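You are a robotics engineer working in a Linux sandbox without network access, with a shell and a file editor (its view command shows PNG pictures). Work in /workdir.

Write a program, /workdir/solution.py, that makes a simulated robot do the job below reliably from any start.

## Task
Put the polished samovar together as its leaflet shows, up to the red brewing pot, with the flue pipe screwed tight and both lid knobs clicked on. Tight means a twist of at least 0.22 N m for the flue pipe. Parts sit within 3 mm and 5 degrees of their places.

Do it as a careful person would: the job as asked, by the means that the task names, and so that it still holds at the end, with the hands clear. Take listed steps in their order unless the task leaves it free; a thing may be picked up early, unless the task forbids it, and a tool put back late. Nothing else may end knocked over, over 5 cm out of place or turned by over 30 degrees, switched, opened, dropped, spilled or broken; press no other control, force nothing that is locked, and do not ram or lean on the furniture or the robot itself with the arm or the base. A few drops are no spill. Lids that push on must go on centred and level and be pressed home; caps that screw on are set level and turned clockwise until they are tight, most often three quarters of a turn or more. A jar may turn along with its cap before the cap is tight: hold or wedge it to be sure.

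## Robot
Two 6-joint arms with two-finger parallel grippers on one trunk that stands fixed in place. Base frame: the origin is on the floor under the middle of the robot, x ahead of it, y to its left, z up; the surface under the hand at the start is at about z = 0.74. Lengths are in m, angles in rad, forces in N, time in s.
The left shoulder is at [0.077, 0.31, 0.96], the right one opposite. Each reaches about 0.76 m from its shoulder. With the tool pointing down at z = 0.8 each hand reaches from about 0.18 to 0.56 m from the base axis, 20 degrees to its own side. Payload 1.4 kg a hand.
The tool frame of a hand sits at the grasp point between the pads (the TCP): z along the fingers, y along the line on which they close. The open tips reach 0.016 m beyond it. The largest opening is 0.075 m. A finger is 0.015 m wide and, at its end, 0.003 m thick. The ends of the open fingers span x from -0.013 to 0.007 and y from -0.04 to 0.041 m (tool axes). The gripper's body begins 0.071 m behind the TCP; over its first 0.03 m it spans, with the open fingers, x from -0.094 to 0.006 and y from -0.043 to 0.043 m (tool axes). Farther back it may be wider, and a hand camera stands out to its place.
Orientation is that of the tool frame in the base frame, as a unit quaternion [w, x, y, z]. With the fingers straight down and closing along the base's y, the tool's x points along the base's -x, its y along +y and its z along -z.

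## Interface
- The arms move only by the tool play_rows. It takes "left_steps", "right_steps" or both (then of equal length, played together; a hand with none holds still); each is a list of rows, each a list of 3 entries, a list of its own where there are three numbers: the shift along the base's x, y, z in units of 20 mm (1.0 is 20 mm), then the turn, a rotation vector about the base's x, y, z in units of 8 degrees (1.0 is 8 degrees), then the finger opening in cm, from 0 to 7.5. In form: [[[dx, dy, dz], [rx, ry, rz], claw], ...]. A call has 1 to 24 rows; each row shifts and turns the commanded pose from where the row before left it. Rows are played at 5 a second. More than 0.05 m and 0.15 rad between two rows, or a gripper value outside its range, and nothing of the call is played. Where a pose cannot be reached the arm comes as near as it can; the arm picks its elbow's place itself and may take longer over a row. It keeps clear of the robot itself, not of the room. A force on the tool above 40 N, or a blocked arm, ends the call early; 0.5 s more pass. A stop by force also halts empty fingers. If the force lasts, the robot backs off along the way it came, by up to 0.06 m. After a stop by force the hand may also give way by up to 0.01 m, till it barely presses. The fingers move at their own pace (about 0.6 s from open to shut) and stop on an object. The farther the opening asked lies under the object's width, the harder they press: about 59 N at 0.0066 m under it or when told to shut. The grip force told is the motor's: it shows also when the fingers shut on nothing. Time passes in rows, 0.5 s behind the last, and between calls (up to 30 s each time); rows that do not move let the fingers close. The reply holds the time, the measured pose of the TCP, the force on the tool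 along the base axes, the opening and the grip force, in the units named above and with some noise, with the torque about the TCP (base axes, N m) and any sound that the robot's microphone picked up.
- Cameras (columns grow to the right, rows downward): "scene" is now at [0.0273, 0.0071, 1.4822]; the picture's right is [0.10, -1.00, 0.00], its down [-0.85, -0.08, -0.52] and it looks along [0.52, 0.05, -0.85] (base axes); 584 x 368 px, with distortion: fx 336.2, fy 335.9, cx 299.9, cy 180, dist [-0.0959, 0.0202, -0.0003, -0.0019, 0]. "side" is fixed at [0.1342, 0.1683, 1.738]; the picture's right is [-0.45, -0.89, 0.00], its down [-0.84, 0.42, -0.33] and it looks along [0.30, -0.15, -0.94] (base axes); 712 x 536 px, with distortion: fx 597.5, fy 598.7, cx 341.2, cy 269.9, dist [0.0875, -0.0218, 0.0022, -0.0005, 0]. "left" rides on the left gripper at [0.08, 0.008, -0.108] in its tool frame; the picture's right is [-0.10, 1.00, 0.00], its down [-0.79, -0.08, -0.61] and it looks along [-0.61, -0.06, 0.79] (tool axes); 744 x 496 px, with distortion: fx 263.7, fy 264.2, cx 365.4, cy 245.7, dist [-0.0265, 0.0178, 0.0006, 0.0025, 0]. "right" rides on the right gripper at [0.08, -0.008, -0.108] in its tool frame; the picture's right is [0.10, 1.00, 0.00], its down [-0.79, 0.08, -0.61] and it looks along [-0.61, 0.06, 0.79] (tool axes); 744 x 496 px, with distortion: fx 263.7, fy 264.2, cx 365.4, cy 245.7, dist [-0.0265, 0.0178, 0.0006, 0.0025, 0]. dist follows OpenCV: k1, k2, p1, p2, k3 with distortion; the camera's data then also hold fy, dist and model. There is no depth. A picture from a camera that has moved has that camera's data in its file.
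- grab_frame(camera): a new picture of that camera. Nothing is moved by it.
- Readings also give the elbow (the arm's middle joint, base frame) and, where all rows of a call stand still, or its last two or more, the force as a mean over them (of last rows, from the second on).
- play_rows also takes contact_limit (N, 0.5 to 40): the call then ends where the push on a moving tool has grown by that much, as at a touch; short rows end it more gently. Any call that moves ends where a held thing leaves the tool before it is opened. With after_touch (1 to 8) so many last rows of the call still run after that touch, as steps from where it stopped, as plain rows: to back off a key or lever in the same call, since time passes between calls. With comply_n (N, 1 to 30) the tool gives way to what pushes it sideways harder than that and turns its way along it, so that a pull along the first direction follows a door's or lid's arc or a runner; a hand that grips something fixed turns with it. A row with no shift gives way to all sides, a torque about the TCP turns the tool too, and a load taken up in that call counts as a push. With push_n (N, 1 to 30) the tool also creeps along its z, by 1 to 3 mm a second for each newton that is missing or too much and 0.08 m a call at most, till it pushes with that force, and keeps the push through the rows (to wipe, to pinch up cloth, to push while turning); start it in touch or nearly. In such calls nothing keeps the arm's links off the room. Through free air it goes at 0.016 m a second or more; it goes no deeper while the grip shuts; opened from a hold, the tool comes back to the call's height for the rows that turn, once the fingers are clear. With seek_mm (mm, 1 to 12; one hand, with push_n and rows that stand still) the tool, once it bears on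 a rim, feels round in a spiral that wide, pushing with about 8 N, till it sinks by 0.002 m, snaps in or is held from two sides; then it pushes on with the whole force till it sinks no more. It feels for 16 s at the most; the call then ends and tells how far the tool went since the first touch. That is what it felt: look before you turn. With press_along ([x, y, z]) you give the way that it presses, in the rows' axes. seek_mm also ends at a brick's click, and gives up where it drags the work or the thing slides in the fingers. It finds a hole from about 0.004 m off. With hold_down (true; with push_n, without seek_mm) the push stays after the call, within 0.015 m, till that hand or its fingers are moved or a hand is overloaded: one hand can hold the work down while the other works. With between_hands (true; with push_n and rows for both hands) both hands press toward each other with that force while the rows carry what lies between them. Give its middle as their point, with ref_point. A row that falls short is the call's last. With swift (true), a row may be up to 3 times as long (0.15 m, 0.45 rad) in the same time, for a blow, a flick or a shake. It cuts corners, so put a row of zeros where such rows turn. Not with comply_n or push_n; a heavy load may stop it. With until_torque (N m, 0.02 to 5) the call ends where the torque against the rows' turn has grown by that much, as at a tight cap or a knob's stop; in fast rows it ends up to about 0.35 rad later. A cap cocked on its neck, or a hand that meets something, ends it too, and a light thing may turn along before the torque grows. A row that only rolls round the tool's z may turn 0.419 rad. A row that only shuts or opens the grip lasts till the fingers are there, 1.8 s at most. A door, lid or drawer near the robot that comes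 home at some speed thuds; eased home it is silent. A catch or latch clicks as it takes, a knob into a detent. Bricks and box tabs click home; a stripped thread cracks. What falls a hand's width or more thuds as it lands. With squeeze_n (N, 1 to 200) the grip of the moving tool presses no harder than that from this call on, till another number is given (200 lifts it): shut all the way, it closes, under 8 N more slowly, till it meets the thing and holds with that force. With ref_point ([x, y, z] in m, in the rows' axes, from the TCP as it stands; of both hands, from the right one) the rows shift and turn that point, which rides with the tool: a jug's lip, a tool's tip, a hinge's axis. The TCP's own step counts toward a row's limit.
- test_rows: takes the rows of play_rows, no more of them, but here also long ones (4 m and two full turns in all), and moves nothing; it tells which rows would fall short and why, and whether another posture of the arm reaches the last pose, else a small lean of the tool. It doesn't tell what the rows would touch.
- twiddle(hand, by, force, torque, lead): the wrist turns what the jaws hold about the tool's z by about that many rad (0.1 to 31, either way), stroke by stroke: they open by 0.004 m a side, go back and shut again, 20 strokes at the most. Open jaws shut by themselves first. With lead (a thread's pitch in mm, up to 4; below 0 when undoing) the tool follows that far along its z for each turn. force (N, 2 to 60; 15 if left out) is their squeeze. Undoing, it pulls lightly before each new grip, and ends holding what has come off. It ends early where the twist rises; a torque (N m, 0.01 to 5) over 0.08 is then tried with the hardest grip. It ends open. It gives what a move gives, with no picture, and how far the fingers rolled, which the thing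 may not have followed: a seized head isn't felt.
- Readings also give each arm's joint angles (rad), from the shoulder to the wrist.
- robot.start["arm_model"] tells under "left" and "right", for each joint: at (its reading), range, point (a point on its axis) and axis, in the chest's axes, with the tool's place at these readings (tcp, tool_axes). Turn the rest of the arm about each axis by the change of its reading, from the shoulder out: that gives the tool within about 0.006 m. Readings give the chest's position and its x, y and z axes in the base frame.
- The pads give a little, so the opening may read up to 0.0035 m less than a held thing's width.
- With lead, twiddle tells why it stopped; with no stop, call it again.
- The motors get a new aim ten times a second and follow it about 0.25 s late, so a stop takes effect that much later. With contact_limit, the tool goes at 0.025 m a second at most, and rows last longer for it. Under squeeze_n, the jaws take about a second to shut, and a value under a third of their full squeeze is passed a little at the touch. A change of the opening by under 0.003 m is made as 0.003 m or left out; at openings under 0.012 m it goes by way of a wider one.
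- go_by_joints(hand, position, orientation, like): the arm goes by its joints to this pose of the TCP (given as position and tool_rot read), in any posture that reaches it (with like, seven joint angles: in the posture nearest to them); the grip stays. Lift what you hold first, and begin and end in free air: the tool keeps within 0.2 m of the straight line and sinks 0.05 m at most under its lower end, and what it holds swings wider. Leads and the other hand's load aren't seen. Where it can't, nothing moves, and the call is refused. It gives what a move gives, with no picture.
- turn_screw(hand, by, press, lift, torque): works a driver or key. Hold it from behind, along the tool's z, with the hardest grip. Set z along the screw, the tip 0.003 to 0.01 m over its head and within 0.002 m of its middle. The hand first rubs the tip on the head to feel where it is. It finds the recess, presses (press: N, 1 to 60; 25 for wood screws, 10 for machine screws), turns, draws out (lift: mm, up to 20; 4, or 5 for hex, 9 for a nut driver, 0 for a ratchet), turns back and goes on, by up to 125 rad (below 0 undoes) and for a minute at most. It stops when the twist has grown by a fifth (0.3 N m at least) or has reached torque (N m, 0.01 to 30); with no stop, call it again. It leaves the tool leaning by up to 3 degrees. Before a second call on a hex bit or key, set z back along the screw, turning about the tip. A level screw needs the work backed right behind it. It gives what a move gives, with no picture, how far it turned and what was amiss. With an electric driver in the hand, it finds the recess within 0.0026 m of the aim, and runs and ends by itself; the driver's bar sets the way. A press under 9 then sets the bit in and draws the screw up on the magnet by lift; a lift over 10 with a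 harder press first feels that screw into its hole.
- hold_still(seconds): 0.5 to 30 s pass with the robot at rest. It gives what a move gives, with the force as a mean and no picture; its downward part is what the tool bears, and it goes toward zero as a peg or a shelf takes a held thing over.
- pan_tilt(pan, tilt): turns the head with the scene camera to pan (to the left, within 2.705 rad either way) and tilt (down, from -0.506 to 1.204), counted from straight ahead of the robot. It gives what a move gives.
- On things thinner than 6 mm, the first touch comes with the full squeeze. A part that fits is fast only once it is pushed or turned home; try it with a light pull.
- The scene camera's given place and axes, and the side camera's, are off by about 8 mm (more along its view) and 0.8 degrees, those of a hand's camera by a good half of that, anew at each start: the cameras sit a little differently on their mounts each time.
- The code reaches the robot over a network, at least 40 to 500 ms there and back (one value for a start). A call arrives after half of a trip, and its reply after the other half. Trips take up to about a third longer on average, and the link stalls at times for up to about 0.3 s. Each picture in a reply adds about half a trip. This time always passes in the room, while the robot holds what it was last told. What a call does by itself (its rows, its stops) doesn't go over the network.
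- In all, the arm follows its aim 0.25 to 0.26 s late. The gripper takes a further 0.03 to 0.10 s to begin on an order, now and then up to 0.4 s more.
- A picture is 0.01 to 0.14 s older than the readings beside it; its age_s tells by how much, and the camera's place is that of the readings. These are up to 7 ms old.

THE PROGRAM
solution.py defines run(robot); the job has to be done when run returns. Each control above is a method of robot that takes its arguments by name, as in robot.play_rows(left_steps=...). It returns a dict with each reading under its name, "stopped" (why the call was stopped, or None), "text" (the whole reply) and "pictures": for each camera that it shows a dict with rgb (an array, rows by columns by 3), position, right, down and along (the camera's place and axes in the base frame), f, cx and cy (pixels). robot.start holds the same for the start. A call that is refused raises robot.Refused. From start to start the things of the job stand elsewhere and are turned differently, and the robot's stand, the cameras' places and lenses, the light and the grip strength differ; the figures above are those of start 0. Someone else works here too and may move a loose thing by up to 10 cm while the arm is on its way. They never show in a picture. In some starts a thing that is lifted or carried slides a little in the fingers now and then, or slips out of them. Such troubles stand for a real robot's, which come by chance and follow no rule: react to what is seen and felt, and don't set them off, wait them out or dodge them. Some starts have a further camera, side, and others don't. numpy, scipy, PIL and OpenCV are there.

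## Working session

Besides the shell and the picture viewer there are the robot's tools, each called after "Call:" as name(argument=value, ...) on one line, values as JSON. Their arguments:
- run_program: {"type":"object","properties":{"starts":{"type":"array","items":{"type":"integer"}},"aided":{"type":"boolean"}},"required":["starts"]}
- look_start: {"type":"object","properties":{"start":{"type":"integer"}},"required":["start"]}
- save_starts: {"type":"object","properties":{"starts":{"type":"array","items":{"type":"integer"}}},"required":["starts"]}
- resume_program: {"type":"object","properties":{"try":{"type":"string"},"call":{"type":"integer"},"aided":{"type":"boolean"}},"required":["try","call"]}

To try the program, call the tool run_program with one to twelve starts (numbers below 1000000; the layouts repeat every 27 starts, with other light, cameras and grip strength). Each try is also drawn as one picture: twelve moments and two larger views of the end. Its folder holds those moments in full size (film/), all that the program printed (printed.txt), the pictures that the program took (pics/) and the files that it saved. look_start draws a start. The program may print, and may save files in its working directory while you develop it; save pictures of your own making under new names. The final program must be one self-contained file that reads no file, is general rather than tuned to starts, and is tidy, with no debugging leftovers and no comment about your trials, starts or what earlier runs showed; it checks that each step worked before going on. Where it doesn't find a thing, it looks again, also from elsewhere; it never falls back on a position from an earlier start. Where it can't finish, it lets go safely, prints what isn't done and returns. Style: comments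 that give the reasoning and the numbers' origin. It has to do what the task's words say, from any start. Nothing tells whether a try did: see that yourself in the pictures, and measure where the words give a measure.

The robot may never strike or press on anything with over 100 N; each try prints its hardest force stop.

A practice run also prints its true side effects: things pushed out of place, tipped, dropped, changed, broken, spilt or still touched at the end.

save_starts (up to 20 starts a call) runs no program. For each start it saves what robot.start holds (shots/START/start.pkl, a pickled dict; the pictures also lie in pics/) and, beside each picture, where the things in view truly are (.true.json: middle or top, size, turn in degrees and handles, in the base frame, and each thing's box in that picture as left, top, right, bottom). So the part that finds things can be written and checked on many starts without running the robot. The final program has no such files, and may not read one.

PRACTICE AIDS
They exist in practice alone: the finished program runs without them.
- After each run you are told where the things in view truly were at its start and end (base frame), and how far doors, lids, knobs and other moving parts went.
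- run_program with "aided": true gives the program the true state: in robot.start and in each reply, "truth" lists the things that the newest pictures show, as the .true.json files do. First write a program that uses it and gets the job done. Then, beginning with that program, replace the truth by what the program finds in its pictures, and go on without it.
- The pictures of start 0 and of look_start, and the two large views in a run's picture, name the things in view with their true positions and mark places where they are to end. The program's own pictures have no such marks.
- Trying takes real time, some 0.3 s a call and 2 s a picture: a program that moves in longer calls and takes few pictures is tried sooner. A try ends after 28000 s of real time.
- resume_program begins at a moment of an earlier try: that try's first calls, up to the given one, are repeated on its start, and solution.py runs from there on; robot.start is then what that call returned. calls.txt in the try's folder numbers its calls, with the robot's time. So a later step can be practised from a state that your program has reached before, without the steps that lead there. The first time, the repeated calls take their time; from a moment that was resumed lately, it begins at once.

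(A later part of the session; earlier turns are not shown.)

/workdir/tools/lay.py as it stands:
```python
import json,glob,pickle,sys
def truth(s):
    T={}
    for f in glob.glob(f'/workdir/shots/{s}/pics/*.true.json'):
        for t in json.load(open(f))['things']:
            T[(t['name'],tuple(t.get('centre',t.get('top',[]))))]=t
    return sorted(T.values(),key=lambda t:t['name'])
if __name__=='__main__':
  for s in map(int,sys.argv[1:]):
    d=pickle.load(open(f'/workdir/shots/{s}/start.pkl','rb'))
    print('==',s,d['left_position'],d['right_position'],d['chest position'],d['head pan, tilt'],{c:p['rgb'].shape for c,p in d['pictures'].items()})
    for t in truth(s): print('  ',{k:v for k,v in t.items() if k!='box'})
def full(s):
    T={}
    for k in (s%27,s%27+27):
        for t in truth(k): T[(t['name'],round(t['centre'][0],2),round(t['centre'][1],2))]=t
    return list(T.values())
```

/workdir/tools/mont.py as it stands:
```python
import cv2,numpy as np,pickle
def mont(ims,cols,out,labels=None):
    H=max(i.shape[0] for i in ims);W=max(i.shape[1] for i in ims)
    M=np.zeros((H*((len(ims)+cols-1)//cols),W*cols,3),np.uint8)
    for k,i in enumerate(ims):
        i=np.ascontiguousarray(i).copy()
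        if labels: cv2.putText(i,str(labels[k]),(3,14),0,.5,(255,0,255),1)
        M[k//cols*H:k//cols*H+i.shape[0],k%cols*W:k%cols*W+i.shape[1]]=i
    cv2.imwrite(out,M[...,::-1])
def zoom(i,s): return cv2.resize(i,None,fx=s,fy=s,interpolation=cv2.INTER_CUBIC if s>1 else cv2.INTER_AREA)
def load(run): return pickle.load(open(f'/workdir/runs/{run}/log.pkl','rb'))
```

```bash
cd /workdir && cat exp/dev.py exp/e3.py tools/fs.py tools/snap.py
```

```text
# ---- development hooks ----
import pickle,time,sys,os,json
np.set_printoptions(precision=1,suppress=True,linewidth=200)
U=spread(1,1);LOG=open('log.txt','w');D=dict(pic=0,call=0,t=0,truth={},robot=None);SNAPS=open('snaps.pkl','wb')
_print=print
def log(*a,raw=0):
    if not raw: flush()
    _print(f"[{D['call']} {D['t']:.0f}s]",*a,file=LOG,flush=True)
KIND={'samovar foot':'foot','vent ring':'ring','samovar urn':'urn','flue pipe':'pipe','samovar lid':'lid','lid knob':'knob','samovar crown':'crown','red brewing pot':'pot','brewing pot lid':'cap','tap key':'key','samovar handle':'handle','polishing holder':'holder'}
def true_pose(t):
    k=KIND[t['name']];R=rot_z(t['yaw']*DEG);c=np.array(t['centre'])
    if k=='handle': return pose(R@rot_x(np.pi/2),c)
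    if k=='pipe':
        if t['tilt']<80: return None
        R=R@rot_y(np.pi/2);return pose(R,c-R@[0,0,.068])
    if t['tilt']>1: return None
    c=c-R@{'urn':[0,-.027,0],'pot':[.002,0,0],'holder':[.068,0,0]}.get(k,[0,0,0]);c[2]=t['foot_top_z'][0]
    return pose(R,c)
SHORT={id(globals()[k.upper()].shape):k for k in [*KIND.values(),'leaflet']}
def nm(t): return SHORT.get(id(t.shape),'f') if t else '-'
class Spy:
    def __init__(s,robot): s.r=robot;s.start=robot.start;s.Refused=robot.Refused;D['robot']=s
    def __getattr__(s,n):
        def f(**kw):
            if n!='grab_frame': flush()
            r=getattr(s.r,n)(**kw);D['call']+=1;D['t']=r.get('t',D['t']);D['last']=r
            if r.get('pictures'): D['pic']+=1;D['data']=list(r['pictures'].values())[0];D['truth']=[u for u in D['truth'] if u['name'] not in [v['name'] for v in r.get('truth',[])]]+r.get('truth',[])
            if n=='hold_still': log('HOLD')
            if r.get('stopped'): log('STOPPED',r['stopped'])
            for l in r.get('text','').split('\n'):
                if l and not l.startswith(('left_','right_','t:','chest','head pan')) and (k:=''.join(c for c in l if not c.isdigit())) not in D.setdefault('common',set()):
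                    log('TEXT',l[:400],raw=1)
                    if not any(x in l for x in ('heard','short','command')): D['common'].add(k)
            return r
        return f
def hook(cls,name,after=None,before=None):
    f=getattr(cls,name)
    def g(*a,**k):
        if before: before(*a,**k)
        r=f(*a,**k)
        if after: after(r,*a,**k)
        return r
    setattr(cls,name,g)
def true_of(t):
    c=[u for u in D['truth'] if KIND.get(u['name'])==nm(t)]
    return min(c,key=lambda u:length(u['centre']-t.middle())) if c else None
PEND=[];FITLOG=[]
def flush():
    for n,c,p in PEND:
        w=p.camera.world;a=p.camera.parent;arm=isinstance(a,Linkage)
        pickle.dump(dict(pic=n,call=c,side=a.side if arm else 'scene',cam=p.camera.pose(),tool=a.pose() if arm else None,width=a.width if arm else 0,things=[(nm(t),t.pose(),None,nm(t.parent) if isinstance(t.parent,Thing) else 'arm' if t.parent else None) for t in w.things if t.found],truth=D['truth']),SNAPS);SNAPS.flush()
    if PEND: log('look',''.join(getattr(p.camera.parent,'side','s')[0] for n,c,p in PEND),' '.join(FITLOG),raw=1)
    PEND.clear();FITLOG.clear()
hook(Eyes,'picture',lambda p,*a:PEND.append((D['pic'],D['call'],p)),lambda *a:FITLOG and flush())
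hook(World,'sight',lambda q,w,ps,b,*g:q is not None and not g and nm(b)!='f' and FITLOG.append(f'{nm(b)[:4]}{q*100:.0f}'))
def tr(u): return f"true {np.array(u['centre'][:2])*1e3} {np.array(u['foot_top_z'])*1e3} t{u['tilt']} y{u['yaw']}" if u else ''
_track=Eyes.track
def track(e,ps,seen,moved):
    T0=moved.local;q=_track(e,ps,seen,moved);T=seen.pose();d=change_between(T0,moved.local)
    FITLOG.append(f"| {nm(seen)} q{(q or 0)*100:.0f} d{length(d[:3])*1e3:.1f},{length(d[3:])/DEG:.1f} {T[:3,3]*1e3} t{angle_between(T[:3,2],EZ)/DEG:.1f} {tr(true_of(seen))}");return q
Eyes.track=track
hook(Eyes,'tell_turn',lambda l,e,p,t,*a,**k:FITLOG.append(f"| TURN {nm(t)} lead {l:.1f} yaw {bearing(t.pose()[:,2*(t.kind is PIPE)])/DEG:.0f}"))
hook(Search,'find',lambda r,s,t:FITLOG.append(f"| FIND {nm(t)} {t.middle()*1e3 if t.found else 'NO'}"))
def after_glide(r,a,T,*x,**k):
    spot=a.held.local[:,3] if a.held else [0,0,0,1]
    log('  glide',a.side[0],'err',((a.pose()-T)@spot)[:3]*1e3,'z %.1f'%((a.pose()@spot)[2]*1e3),a.reply[a.side+'_force'],a.reply[a.side+'_moment'][2] if 'push' in k else 'L' if 'learn' in k else '')
hook(Arm,'glide',after_glide)
hook(Arm,'set_opening',lambda r,a,*x,**k:log('  opening %.1f width %.1f'%(a.opening*1e3,a.width*1e3),a.reply[a.side+'_gripper_force']))
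hook(Space,'way_to',lambda r,s,g:log('  way',s.arm.side[0],r and len(r),g))
import io
def _named():
    N={}
    for k,v in globals().items():
        if isinstance(v,Kind): N.update({k:v,k+'s':v.shape},**{f'{k}{i}':g for i,g in enumerate(v.grips)})
    return dict(N,pe=PIPE_END,f1=FINGERS[1],f2=FINGERS[-1],robot=D['robot'],**{f'seat{i}':s for i,s in enumerate(SEATS)})
def save_state(h,name):
    ids={id(v):k for k,v in _named().items()};P=pickle.Pickler(f:=open(f'state_{name}.pkl','wb'));P.persistent_id=lambda o:ids.get(id(o)) or ('class'+o.__name__ if isinstance(o,type) and globals().get(o.__name__) is o else None)
    R=[a.reply for a in h.arms]
    for a in h.arms: a.reply=None
    P.dump((h,D['call']));f.close()
    for a,r in zip(h.arms,R): a.reply=r
    log('=== STATE',name,'cpu %.0f'%time.process_time())
def load_state(f):
    N=_named();P=pickle.Unpickler(open(f,'rb'));P.persistent_load=lambda k:globals()[k[5:]] if k.startswith('class') else N[k];h,D['call']=P.load();return h
RESUME=None
LAST=99
def log_move(s,t,m): log('MOVE',nm(t),m.arm.side,'cost %.1f'%m.cost,'tilt %.0f'%(angle_between(m.tool[:3,2],-EZ)/DEG),'w %.0f'%(m.grip.width*1e3),'from',t.middle()[:2]*1e3,'to',m.goal[:3,3]*1e3);D.setdefault('moves',[]).append(f'{nm(t)}:{m.arm.side[0]}{m.cost:.0f}')
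hook(Hands,'pick',before=log_move);hook(Hands,'grasp',before=lambda s,t,m:t.kind is HOLDER and log_move(s,t,m))
hook(Search,'room_heading',lambda r,s,a:log('HEADING %.1f leaflet %.1f'%(r/DEG,a/DEG)));hook(Survey,'find_all',lambda r,h,*a:log('TRUNK',change_between(pose(),h.world.trunk.pose())/U))
hook(Arm,'bear_down',lambda r,a,p:log('  bear',p,'z %.1f'%(a.held.pose()[2,3]*1e3),a.reply[a.side+'_force']))
hook(Job,'nearest_fit',lambda T,h,t,seat:log('SITS',nm(t),change_between(T,t.pose())/U))
_vp=viewpoint
def viewpoint(arms,thing,T,slant,unlike=(),*a,**k):
    t0=time.process_time();arm,tool=_vp(arms,thing,T,slant,unlike,*a,**k);m=apply(T,thing.shape.centre)
    if arm: v=(tool@arm.mount)[:3,3]-m;log('VIEW',nm(thing),arm.side,'d %.2f el %.0f'%(length(v),90-angle_between(v,EZ)/DEG),'apart',[round(angle_between(v,p-m)/DEG) for p in unlike],'cpu %.1f'%(time.process_time()-t0))
    else: log('VIEW',nm(thing),'NONE cpu %.1f'%(time.process_time()-t0))
    return arm,tool
def print(*a): log('PRINT',*a);D.setdefault('said',[]).append(f"{D['call']}:"+' '.join(a).replace('Trying again: ','')[:44])
def verdict(robot):
    robot.grab_frame(camera='scene');T={}
    for u in D['truth']: T.setdefault(KIND.get(u['name']),[]).append(u)
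    if 'urn' not in T: return ''
    u=T['urn'][0];R=rot_z(u['yaw']*DEG);o=np.array(T['foot'][0]['centre']);o[2]=0;out='';worst=0
    for k,at,fold in[('ring',(0,0,782),0),('urn',(0,-28.7,843),1),('pipe',(0,0,866),0),('key',(0,-86,841),2),('handle',(81,0,877),0),('handle',(-81,0,877),0),('lid',(0,0,906),2),('knob',(44,0,916),0),('knob',(-44,0,916),0),('crown',(0,0,933),0),('pot',(0,0,970),1),('cap',(0,0,1006),0),('foot',(0,0,776),6)]:
        e,v=min(((R.T@(v['centre']-o)*1e3-at,v) for v in T[k]),key=lambda x:length(x[0]));a=wrap(v['yaw']-u['yaw'],360/fold) if fold else 0
        log('END',k,e,'yaw %.0f tilt'%a,v['tilt']);worst=max(worst,length(e))
        if length(e)>2.5 or abs(a)>3.5 or v['tilt']>3 and k!='handle': out+=f' {k}:{length(e):.1f}mm,{a:.0f}d,t{v["tilt"]}'
    return 'OK %.1f'%worst if not out else 'CHECK'+out[:150]
_persist=Job.persist
def persist(h,seat=None):
    i=SEATS.index(seat)+1 if seat else 0
    if i>LAST or i<D.get('first',0): return
    save_state(h,f'{i}{SHORT[id(seat.kind.shape)] if seat else "foot"}');_persist(h,seat)
Job.persist=persist
hook(Job,'place_foot',before=lambda h:h.site is None and save_state(h,'0surveyed'))
_run=run
def run(robot):
    robot=Spy(robot)
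    try:
        if RESUME:
            import re;h=load_state(RESUME);Job.__init__=lambda s,r:s.__dict__.update(h.__dict__);D['first']=int(re.search(r'state_(\d+)',RESUME)[1])
            for a in h.arms: a.reply=robot.start
        _run(robot);v=verdict(robot);log('VERDICT',v,D.get('said'));_print(v,'cpu %.0f'%time.process_time(),D.get('said',[])[:6])
    except Exception:
        import traceback;log(traceback.format_exc());_print(traceback.format_exc()[-500:])
"""Finder test on first scene pictures: fs.py "016" [starts]"""
import sys;sys.path.insert(0,'/workdir/tools')
exec(open('/workdir/tools/off.py').read())
np.set_printoptions(precision=1,suppress=True)
def survey(f,start,verbose=()):
    w=World();pic=Picture(picdata(f));pic.camera=Body(w,None,pic.told,spread((8,8,14),.8))
    for kind in (LEAFLET, LID, FOOT, URN, POT, HOLDER, CROWN, RING, PIPE, CAP, KEY, KNOB, KNOB): Thing(w,kind)
    s=Search(w,pic);truth=lay.full(start%27);out=[]
    for t in w.things:
        if nm(t) in verbose:
            for sc,ps in s.spots(t): print('   spot',nm(t),'%.2f'%sc,ps[0][:3,3]*1e3)
        m=sorted((round(x[0],2) for x in s.finds(t)),reverse=True);s.find(t)
        e=min((length((t.middle()-u['centre'])[:2]) for u in truth if KIND.get(u['name'])==nm(t)),default=0)
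        out.append(f"{nm(t)[:4]}{'' if t.found and e<.055 else '!!!'} {','.join(map(str,m[:3]))}")
    q=w.sight([pic],w.trunk)
    print(start,' '.join(o for o in out if '!' in o or verbose),'head %.1f leaf %.1f'%(w.heading/DEG,bearing(w.things[0].pose()[:,0])/DEG),'trunk %.2f'%q,change_between(pose(),w.trunk.pose())/spread(1,1),flush=True);return w,pic,s
if __name__=='__main__':
    for n,f in scene_files(sys.argv[1]).items():
        if len(sys.argv)<3 or n in eval(sys.argv[2]): survey(f,n,sys.argv[3:])
"""Offline access to a dev run's looks."""
import sys,os,glob,json,pickle,time
os.environ['OMP_NUM_THREADS']=os.environ['OPENBLAS_NUM_THREADS']='1'
sys.path.insert(0,'/workdir/tools')
from mont import *
for f in sorted(glob.glob('/workdir/src/*.py')): exec(compile(open(f).read(),f,'exec'))
np.set_printoptions(precision=1,suppress=True,linewidth=170)
SH={k:globals()[k.upper()].shape for k in 'foot ring urn pipe lid knob crown pot cap key handle holder leaflet'.split()}
def rundir(r):
    r=str(r).split('.');return glob.glob(f'/workdir/runs/{int(r[0]):03d}_start'+(r[1] if r[1:] else '*'))[0]
def picdata(f):
    d=json.load(open(f[:-3]+'json'));d['rgb']=cv2.imread(f)[...,::-1].copy();return d
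def snaps(r):
    d=rundir(r);S=[];f=open(d+'/snaps.pkl','rb')
    while True:
        try: x=pickle.load(f);S+=x if isinstance(x,list) else [x]
        except EOFError: break
    P=sorted((f for f in glob.glob(d+'/pics/*.png') if '/000_' not in f),key=lambda f:int(f.split('/')[-1].split('_')[0]))
    for i,s in enumerate(S): s['file']=P[s.get('pic',i+1)-1];s['run']=r
    return {s['call']:s for s in S}
def placed_of(F):
    pl=[(SH[t[0]],t[1]) for t in F['things']]
    if F.get('tool') is not None: pl+=[(FINGERS[s],F['tool']@pose(at=s*F['width']/2*EY)) for s in(-1,1)]+[(PALM,F['tool'])]
    return pl
def outlines(F,pic,far=.5,fingers=False):
    pl=placed_of(F);O=[]
    for k in range(len(F['things'])+2*fingers):
        if length(apply(pl[k][1],pl[k][0].centre)-F['cam'][:3,3])>far: continue
        o=Outline(pic,F['cam'],[pl[k]]+pl[:k]+pl[k+1:]);o.k=k;o.name=F['things'][k][0] if k<len(F['things']) else 'f'
        if len(o.pixels)>10: O.append(o)
    return O
def with_last(r,c,k):
    S=snaps(r);F=dict(S[c])
    if not any(t[0]==k for t in F['things']): F['things']=F['things']+[t for d in sorted(S) if d<c for t in S[d]['things'] if t[0]==k][-1:]
    return F
def overlay(F,kind=None,S=400,pad=14,dots=True):
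    data=picdata(F['file']);pic=Picture(data);O=outlines(F,pic,1.5,F.get('tool') is not None);sg=-1 if F.get('tool') is not None else 1
    if kind:
        t=min((t for t in F['things'] if t[0]==kind),key=lambda t:length(t[1][:3,3]-(F['cam'] if sg>0 else F['tool'])[:3,3]))
        px=pic.project(apply(inverse(F['cam'])@t[1],SH[kind].skin));lo=px.min(0)-pad;hi=px.max(0)+pad
    else: lo,hi=np.zeros(2),pic.size
    s=S/(hi-lo).max()*sg;c=(lo+hi)/2;H=S if kind else S*2//3
    M=np.array([[s,0,S/2-s*c[0]],[0,s,H/2-s*c[1]]]);im=cv2.warpAffine(data['rgb'],M,(S,H),flags=cv2.INTER_CUBIC)
    for o in O*dots:
        for p,g in zip(o.pixels,o.signed): cv2.circle(im,tuple(np.round((M[:,:2]@p+M[:,2])*16).astype(int)),12,(0,255,255) if g else (255,0,255),-1,cv2.LINE_AA,4)
    return im
if __name__=='__main__':
    # snap.py "RUN.START:call:kind ..." [size] [pad] [dots]
    sel=[x.split(':') for x in sys.argv[1].split()];a=[int(x) for x in sys.argv[2:]];size=a[0] if a else 400
    mont([overlay(with_last(r,int(c),k),k,size,*a[1:]) for r,c,k in sel],min(len(sel),1600//size),'/workdir/tmp/a.png',sys.argv[1].split())
```

```bash
cd /workdir && cat tools/lg.sh; for s in 41 44 45; do echo "=== $s"; grep -n -i "pipe" runs/027_start$s/log.txt | grep -v "^.*look [lrs]* [a-z0-9 ]*$" | cut -c1-230 | head -24; done
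```

```text
#!/bin/bash
# lg.sh RUN START from to [width] [grep -v pattern]
awk -v a=$3 -v b=$4 '{n=substr($1,2)+0} n>=a&&n<=b' /workdir/runs/$(printf %03d $((10#$1)))_start$2/log.txt | grep -vE "${6:-^$}" | sed -E 's/ +/ /g; s/^\[([0-9]+) [0-9]+s\]/\1/' | cut -c1-${5:-170}
=== 41
14:[9 33s] VIEW pipe left d 0.27 el 50 apart [] cpu 0.1
17:[13 46s] look l pot64 crow77 hold81 lid64 cap66 | FIND pipe NO
18:[13 46s] VIEW pipe right d 0.33 el 50 apart [60] cpu 0.1
21:[17 59s] look r hold73 key72 hand66 hand74 | FIND pipe NO
22:[17 59s] VIEW pipe left d 0.40 el 50 apart [79, 101] cpu 0.0
25:[20 71s] look l urn76 foot78 ring74 hold79 lid73 pot71 crow77 key77 knob82 cap78 | FIND pipe [130.4  43.6 757. ]
37:[27 90s] VIEW pipe right d 0.33 el 36 apart [] cpu 0.5
39:[29 95s] look r pot64 hold73 | pipe q59 d22.6,0.1 [106.8 114.1 757. ] t90.0 true [589. 239.] [740. 774.] t90 y76.0 | TURN pipe lead 0.3 yaw 90
40:[29 95s] VIEW pipe left d 0.27 el 36 apart [79] cpu 0.5
43:[34 110s] look l foot72 lid64 | pipe q36 d0.0,0.0 [106.4 -22.  757. ] t90.0 true [589. 239.] [740. 774.] t90 y76.0 | TURN pipe lead 0.0 yaw 90
44:[34 110s] VIEW pipe left d 0.27 el 36 apart [79, 1] cpu 0.9
46:[36 112s] look l foot72 lid63 | pipe q33 d0.0,0.0 [107.3 -21.7 757. ] t90.0 true [589. 239.] [740. 774.] t90 y76.0 | TURN pipe lead 0.0 yaw 90
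179:[192 385s] look l foot76 pipe23 ring80 | crown q76 d2.8,0.6 [300.6 -20.9 779.1] t0.2 true [304. -22.] [779. 808.] t0 y162.0
199:[217 432s] look l foot77 pipe19 ring76 | knob q71 d0.1,0.4 [238.1  40.5 748.3] t88.0 true [244.  31.] [738. 760.] t90 y22.0
204:[224 441s] look l foot76 pipe15 ring79 | knob q82 d3.5,6.5 [236.   42.7 791.1] t94.4 true [243.  31.] [779. 800.] t90 y24.0
278:[311 596s] === STATE 3pipe cpu 49
280:[312 596s] PRINT Trying again: no hand can get at the flue pipe
284:[316 610s] PRINT Trying again: no hand can get at the flue pipe
287:[319 618s] PRINT Trying again: no hand can get at the flue pipe
289:[321 622s] PRINT Trying again: no hand can get at the flue pipe
291:[323 627s] PRINT Trying again: no hand can get at the flue pipe
293:[325 632s] PRINT Trying again: no hand can get at the flue pipe
295:[327 636s] PRINT Trying again: no hand can get at the flue pipe
297:[329 641s] PRINT Trying again: no hand can get at the flue pipe
=== 44
20:[13 43s] look r hold72 pipe47 | lid q73 d0.4,0.1 [414.9  -2.6 739.9] t0.1 true [412.  -5.] [740. 766.] t0 y-90.0 | TURN lid lead 0.3 yaw 92
24:[16 55s] look l pipe51 foot78 | lid q76 d0.4,0.3 [414.6  -2.4 739.8] t0.2 true [412.  -5.] [740. 766.] t0 y-90.0 | TURN lid lead 6.7 yaw 90
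29:[20 70s] VIEW pipe left d 0.22 el 36 apart [] cpu 0.0
32:[24 82s] look l ring72 urn65 | pipe q44 d0.0,0.0 [379.7 110.1 757.5] t90.0 true [337. 161.] [740. 774.] t90 y-53.0 | TURN pipe lead 0.0 yaw 130
33:[24 82s] VIEW pipe right d 0.22 el 36 apart [100] cpu 0.0
36:[28 94s] look r lid77 hold73 | pipe q10 d0.0,0.0 [379.6 110.2 757.5] t90.0 true [319. 112.] [736. 779.] t90 y-86.0
37:[28 94s] PRINT Trying again: the flue pipe is not where it should be
41:[34 107s] look s urn65 hold78 pot75 foot80 lid79 crow79 key74 ring71 hand59 hand67 cap81 knob84 knob81 | FIND pipe [319.9 113.4 757. ]
43:[34 107s] VIEW pipe left d 0.22 el 50 apart [] cpu 0.1
45:[37 118s] look l foot82 hold76 | pipe q46 d6.1,0.5 [382.4 120.4 753.8] t90.2 true [319. 112.] [736. 779.] t90 y-86.0 | TURN pipe lead 3.9 yaw -175
46:[37 118s] VIEW pipe left d 0.27 el 50 apart [79] cpu 0.1
48:[39 123s] look l crow76 lid70 | pipe q46 d3.7,0.9 [384.4 120.2 756.3] t90.9 true [319. 112.] [736. 779.] t90 y-86.0 | TURN pipe lead 3.8 yaw -176
49:[39 123s] VIEW pipe right d 0.22 el 24 apart [82, 50] cpu 0.1
52:[43 136s] look r crow83 lid76 | pipe q43 d0.0,0.0 [384.3 120.  756.3] t90.9 true [319. 112.] [736. 779.] t90 y-86.0 | TURN pipe lead 0.0 yaw -176
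56:[48 152s] look l foot76 pipe42 hold76 | key q65 d0.6,1.6 [612.8 191.1 740. ] t0.1 true [610. 187.] [740. 795.] t0 y94.0 | TURN key lead 23.3 yaw -84
67:[57 174s] look l hold73 pipe51 | lid q77 d0.2,0.0 [415.5  -1.2 740.2] t0.2 true [412.  -5.] [740. 766.] t0 y-90.0
69:[59 176s] look l hold74 pipe53 | lid q79 d0.1,0.0 [415.5  -1.2 740.2] t0.2 true [412.  -5.] [740. 766.] t0 y-90.0
77:[71 200s] look lr pipe73 urn62 crow68 pipe74 | lid q75 d0.1,0.0 [336.6 230.6 759.6] t0.2 true [335. 228.] [759. 786.] t0 y30.0
79:[74 204s] look lr pipe71 urn63 crow68 pipe72 | lid q76 d0.0,0.0 [335.5 230.4 744.4] t0.3 true [334. 227.] [744. 771.] t0 y30.0
84:[81 212s] look lr pipe72 urn67 crow68 pipe70 | lid q78 d0.5,0.7 [336.3 229.4 739.8] t0.1 true [334. 226.] [740. 766.] t0 y30.0
93:[89 229s] look l pipe71 hold77 | crown q77 d0.2,0.0 [268.4 -10.1 740.1] t0.1 true [266. -12.] [740. 769.] t0 y108.0
97:[96 240s] look l pipe70 foot66 | crown q76 d0.7,0.1 [270.1  -9.6 779.8] t0.4 true [268. -12.] [779. 808.] t0 y108.0
114:[119 290s] look l pipe72 hold75 | foot q77 d0.1,0.0 [482.8 162.4 739.7] t0.2 true [481. 158.] [740. 812.] t0 y-76.0
118:[127 303s] look l pipe71 hold76 | foot q76 d0.8,0.2 [480.5 163.5 774.6] t0.5 true [479. 159.] [773. 847.] t1 y-76.0
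=== 45
13:[9 36s] look r pot72 hold69 lid75 pipe41 urn64 crow72 foot71 key67 cap80 hand57 hand60 knob80 | pipe q41 d0.0,0.0 [437.9  86.8 757. ] t90.0 true [361.  81.] [740. 774.] t90 y0.0
16:[11 39s] look r pot68 hold83 pipe45 cap69 crow73 urn69 foot69 | FIND knob NO
23:[17 56s] look l pipe52 lid59 hold77 crow76 key81 ring76 knob82 hand67 hand62 cap72 | FIND knob NO
26:[19 60s] look l ring75 pipe79 lid77 pot68 knob78 crow73 | FIND knob NO
33:[24 75s] look l pipe78 lid71 | pot q70 d0.3,0.1 [ 258.  -155.5  740. ] t0.1 true [ 251. -162.] [740. 798.] t0 y160.0 | TURN pot lead 61.7 yaw 159
41:[30 91s] VIEW pipe left d 0.22 el 50 apart [] cpu 0.0
44:[34 103s] look l crow79 lid73 | pipe q37 d0.0,0.0 [438.7  85.  756.7] t89.8 true [361.  81.] [740. 774.] t90 y0.0 | TURN pipe lead 14.8 yaw -1
48:[38 116s] look r pipe76 urn61 | foot q69 d0.1,0.1 [282.4 289.4 740. ] t0.1 true [271. 283.] [740. 812.] t0 y-27.0 | TURN foot lead 3.1 yaw 33
59:[47 139s] look l hold77 pipe74 | lid q77 d0.0,0.0 [415.1 -35.2 739.9] t0.1 true [406. -41.] [740. 766.] t0 y-87.0
63:[54 147s] look l hold77 pipe74 | lid q75 d1.6,0.2 [413.3 -32.3 775.4] t0.5 true [404. -38.] [775. 802.] t1 y-87.0
76:[72 178s] MOVE pipe left cost 0.3 tilt 90 w 34 from [371.1  86.9] to [347. 225. 757.]
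79:[76 194s] look l pipe8 foot80 crow77 ring73 | pipe q15 d0.0,0.0 [303.1  87.5 756.8] t90.1 true [393.  37.] [733. 781.] t90 y124.0
80:[76 194s] PRINT Trying again: the flue pipe has been moved
84:[81 202s] look s urn70 hold77 pot74 foot79 lid79 crow76 key73 ring71 hand60 hand67 cap83 knob82 pipe4 | FIND pipe [397.6  46.9 757. ]
86:[81 202s] VIEW pipe right d 0.22 el 24 apart [] cpu 0.0
88:[83 210s] look r hold74 cap68 | pipe q24 d0.0,0.0 [449.3  91.1 757. ] t90.0 true [393.  37.] [733. 781.] t90 y124.0
89:[83 210s] PRINT Trying again: the flue pipe is not where it should be
93:[88 219s] look s urn70 hold77 pot75 foot79 lid79 crow76 key72 ring69 hand61 hand67 cap83 knob82 | FIND pipe [397.1  47.2 757. ]
95:[88 219s] VIEW pipe right d 0.22 el 36 apart [] cpu 0.0
97:[90 226s] look r crow73 hold70 | pipe q20 d0.0,0.0 [448.7  91.6 757. ] t90.0 true [393.  37.] [733. 781.] t90 y124.0
98:[90 226s] PRINT Trying again: the flue pipe is not where it should be
102:[95 236s] look s urn70 hold77 pot75 foot79 lid79 crow76 key71 ring69 hand58 hand67 cap83 knob82 | FIND pipe [397.1  47.2 757. ]
104:[95 236s] VIEW pipe right d 0.22 el 36 apart [] cpu 0.0
106:[97 243s] look r hold68 crow71 | pipe q20 d0.0,0.0 [448.4  91.7 757. ] t90.0 true [393.  37.] [733. 781.] t90 y124.0
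```

```bash
cd /workdir && export OMP_NUM_THREADS=1 && cat tools/off.py && python tools/fs.py 027 "[41,44,45]" pipe
```

```text
"""Offline worlds from saved pictures."""
exec(open('/workdir/tools/snap.py').read().split("if __name__")[0])
import lay
_d=open('/workdir/exp/dev.py').read();exec(_d[_d.index('KIND={'):_d.index('class Spy')])
def scene_files(run='015'): return {int(d.split('start')[1]):sorted(glob.glob(d+'/pics/*scene.png'))[1] for d in sorted(glob.glob(f'/workdir/runs/{run}_*'))}
def true_world(start,data):
    w=World();pic=Picture(data);cam=Body(w,None,pic.told,spread((8,8,14),.8));pic.camera=cam
    for u in lay.full(start):
        if u['name'] in KIND:
            t=Thing(w,globals()[KIND[u['name']].upper()]);T=true_pose(u);w.reset(t,None,T,spread((.5,.5,.1),(.05,.05,.5)),pose(at=T[:3,3]));t.found=True
    q={nm(t):w.sight([pic],t) for t in sorted(w.things,key=lambda t:(t.kind is PIPE,-t.shape.radius))}
    return w,pic,cam,q
class Still(World):
    """The world of one snapshot."""
    def __init__(s,F,doubt=spread(.7,.2)):
        super().__init__();s.cam=Body(s,None,F['cam'],doubt);s.extra=placed_of(F)[len(F['things']):];s.pic=Picture(picdata(F['file']),s.cam)
        for k,T,q,par in F['things']:
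            t=Thing(s,globals()[k.upper()]);s.reset(t,None,T,spread(.5,.5));t.found=True;t.q=q;t.par=par
    def placed(s,*a): return super().placed(*a)+s.extra
   spot pipe 0.76 [573.2 174.8 757. ]
   spot pipe 0.14 [422.5 651.3 757. ]
   spot pipe 0.28 [912.9 -96.6 757. ]
   spot pipe 0.12 [906.5 984.6 757. ]
   spot pipe 0.24 [ 905.  -173.6  757. ]
41 leaf 2.12 lid 2.4,2.3 foot 2.54 urn 2.1 pot 2.23,2.21 hold 2.31 crow 2.5,1.8 ring 2.08,2.08 pipe!!!  cap 2.64 key 1.85,1.84 knob 2.43,2.41 knob 2.41 head 0.1 leaf -0.7 trunk 0.73 [-0.5 -1.3  0.   0.   0.   0.3]
   spot pipe 0.89 [384.2 105.  757. ]
   spot pipe 0.68 [ 911.7 -290.5  757. ]
   spot pipe 0.42 [391.  420.4 757. ]
   spot pipe 0.66 [925.3 351.  757. ]
   spot pipe 0.27 [114.1 536.5 757. ]
   spot pipe 0.15 [437.9 641.7 757. ]
44 leaf 2.16 lid 2.48,2.35 foot 2.57 urn 2.19 pot 2.37,2.35 hold 2.44 crow 2.56,2.56,1.92 ring 2.31,2.3 pipe 2.18 cap 2.62 key 2.37,2.36 knob 2.58,2.51 knob 2.52 head 0.0 leaf -8.3 trunk 0.78 [-0.6 -1.9 -1.3  0.   0.  -0.2]
   spot pipe 0.91 [445.4  79.  757. ]
   spot pipe 0.51 [447.8 330.5 757. ]
   spot pipe 0.62 [ 870.8 -283.1  757. ]
   spot pipe 0.33 [188.6 102.5 757. ]
   spot pipe 0.61 [ 880.7 -117.7  757. ]
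   spot pipe 0.14 [406.6 643.1 757. ]
   spot pipe 0.23 [203.  642.4 757. ]
   spot pipe 0.73 [343.4  77.8 757. ]
45 leaf 2.31 lid 2.48,2.35 foot 2.54 urn 2.31 pot 2.32,2.3 hold 2.32 crow 2.51,2.48,2.02 ring 2.37,2.34 pipe 2.22 cap 2.67 key 2.07 knob 2.57 knob!!!  head -0.7 leaf 7.6 trunk 0.76 [ 6.1 -0.5 -0.6  0.   0.  -0.4]
```

```bash
cd /workdir && export OMP_NUM_THREADS=1 && grep -n "pipe q" runs/027_start44/log.txt | cut -c1-170 | sed -n 6,22p; python tools/snap.py "27.44:24:pipe 27.44:37:pipe 27.44:39:pipe 27.44:43:pipe 27.44:93:pipe 27.45:34:pipe 27.45:83:pipe 27.45:90:pipe" 400 40
```

```text
136:[147 340s] look l urn65 lid79 ring75 pipe39 crow78 | pipe q54 d3.1,0.1 [390.2 119.5 757.2] t90.1 true [319. 112.] [736. 779.] t90 y-86.0
227:[248 494s] look l urn43 foot79 lid80 | pipe q74 d0.1,0.0 [389.2 119.8 757.3] t90.1 true [319. 112.] [736. 779.] t90 y-86.0
231:[254 503s] look l urn49 foot79 | pipe q74 d1.3,2.4 [391.  118.4 797.2] t93.4 true [322. 111.] [772. 818.] t89 y-83.0
235:[259 518s] look lr crow75 lid70 key61 | pipe q57 d2.6,2.3 [419.6 532.9 775. ] t88.4 true [418. 462.] [754. 801.] t92 y-5.0
237:[262 521s] look lr crow73 lid69 key62 | pipe q55 d0.2,0.1 [417.5 529.3 760.1] t90.3 true [416. 458.] [739. 783.] t90 y1.0
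242:[269 532s] look lr crow77 lid70 key63 | pipe q56 d0.7,0.0 [414.5 527.2 756.7] t90.0 true [413. 456.] [735. 779.] t90 y0.0
246:[273 547s] look l pipe40 crow72 | pipe q39 d0.0,0.0 [414.5 527.2 756.7] t90.0 true [413. 456.] [735. 779.] t90 y0.0
249:[276 551s] look l crow68 | pipe q40 d0.0,0.0 [414.4 527.3 756.7] t90.0 true [413. 456.] [735. 779.] t90 y0.0
254:[283 562s] look l crow71 | pipe q35 d0.0,0.0 [416.6 528.2 799. ] t90.2 true [417. 457.] [777. 819.] t90 y0.0
258:[289 580s] look lr lid79 crow78 lid72 foot72 | pipe q27 d0.0,0.0 [377. 477. 766.] t2.5 true [369. 477.] [740. 879.] t174 y137.0
275:[308 628s] look lr lid71 knob80 lid67 knob82 | pipe q26 d0.0,0.0 [365.8 472.8 763.8] t2.9 true [364. 472.] [738. 880.] t157 y-39.0
291:[324 668s] look l crow74 | pipe q21 d0.0,0.0 [366.6 424.4 757.3] t0.9 true [363. 417.] [735. 869.] t140 y127.0
313:[347 708s] look l lid78 crow78 | pipe q77 d1.7,0.6 [335.5 528.3 756.9] t90.6 true [329. 456.] [737. 777.] t90 y-4.0 | TURN pipe lead 29.2 yaw -94
316:[349 712s] look l crow79 lid64 | pipe q78 d0.7,0.2 [335.4 527.9 757.4] t90.4 true [329. 456.] [737. 777.] t90 y-4.0
325:[357 728s] look l crow72 | pipe q81 d0.1,0.0 [335.6 528.1 757. ] t90.1 true [329. 456.] [737. 777.] t90 y-4.0
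332:[366 741s] look l crow75 | pipe q80 d1.2,0.5 [332.9 529.1 795.3] t89.9 true [327. 457.] [774. 816.] t90 y-4.0
336:[371 757s] look lr lid73 knob80 lid70 knob82 | pipe q77 d0.2,0.1 [353.  476.8 751.7] t1.0 true [352. 472.] [751. 887.] t1 y75.0Traceback (most recent call last):
  File "/workdir/tools/snap.py", line 50, in <module>
    mont([overlay(with_last(r,int(c),k),k,size,*a[1:]) for r,c,k in sel],min(len(sel),1600//size),'/workdir/tmp/a.png',sys.argv[1].split())
                  ~~~~~~~~~^^^^^^^^^^^^
  File "/workdir/tools/snap.py", line 33, in with_last
    S=snaps(r);F=dict(S[c])
                      ~^^^
KeyError: 93
```

View /workdir/tmp/a.png

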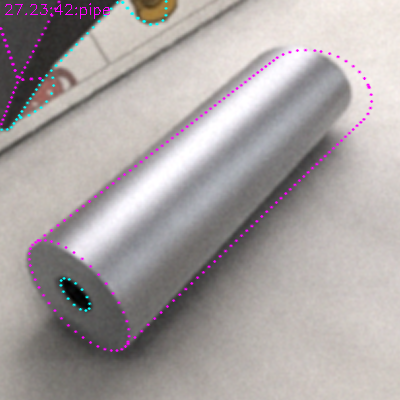

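```bash
cd /workdir && export OMP_NUM_THREADS=1 && python tools/snap.py "27.44:24:pipe 27.44:37:pipe 27.44:39:pipe 27.44:43:pipe 27.44:89:pipe 27.44:248:pipe 27.44:276:pipe 27.45:83:pipe" 400 40
```

```text
(no output)
```

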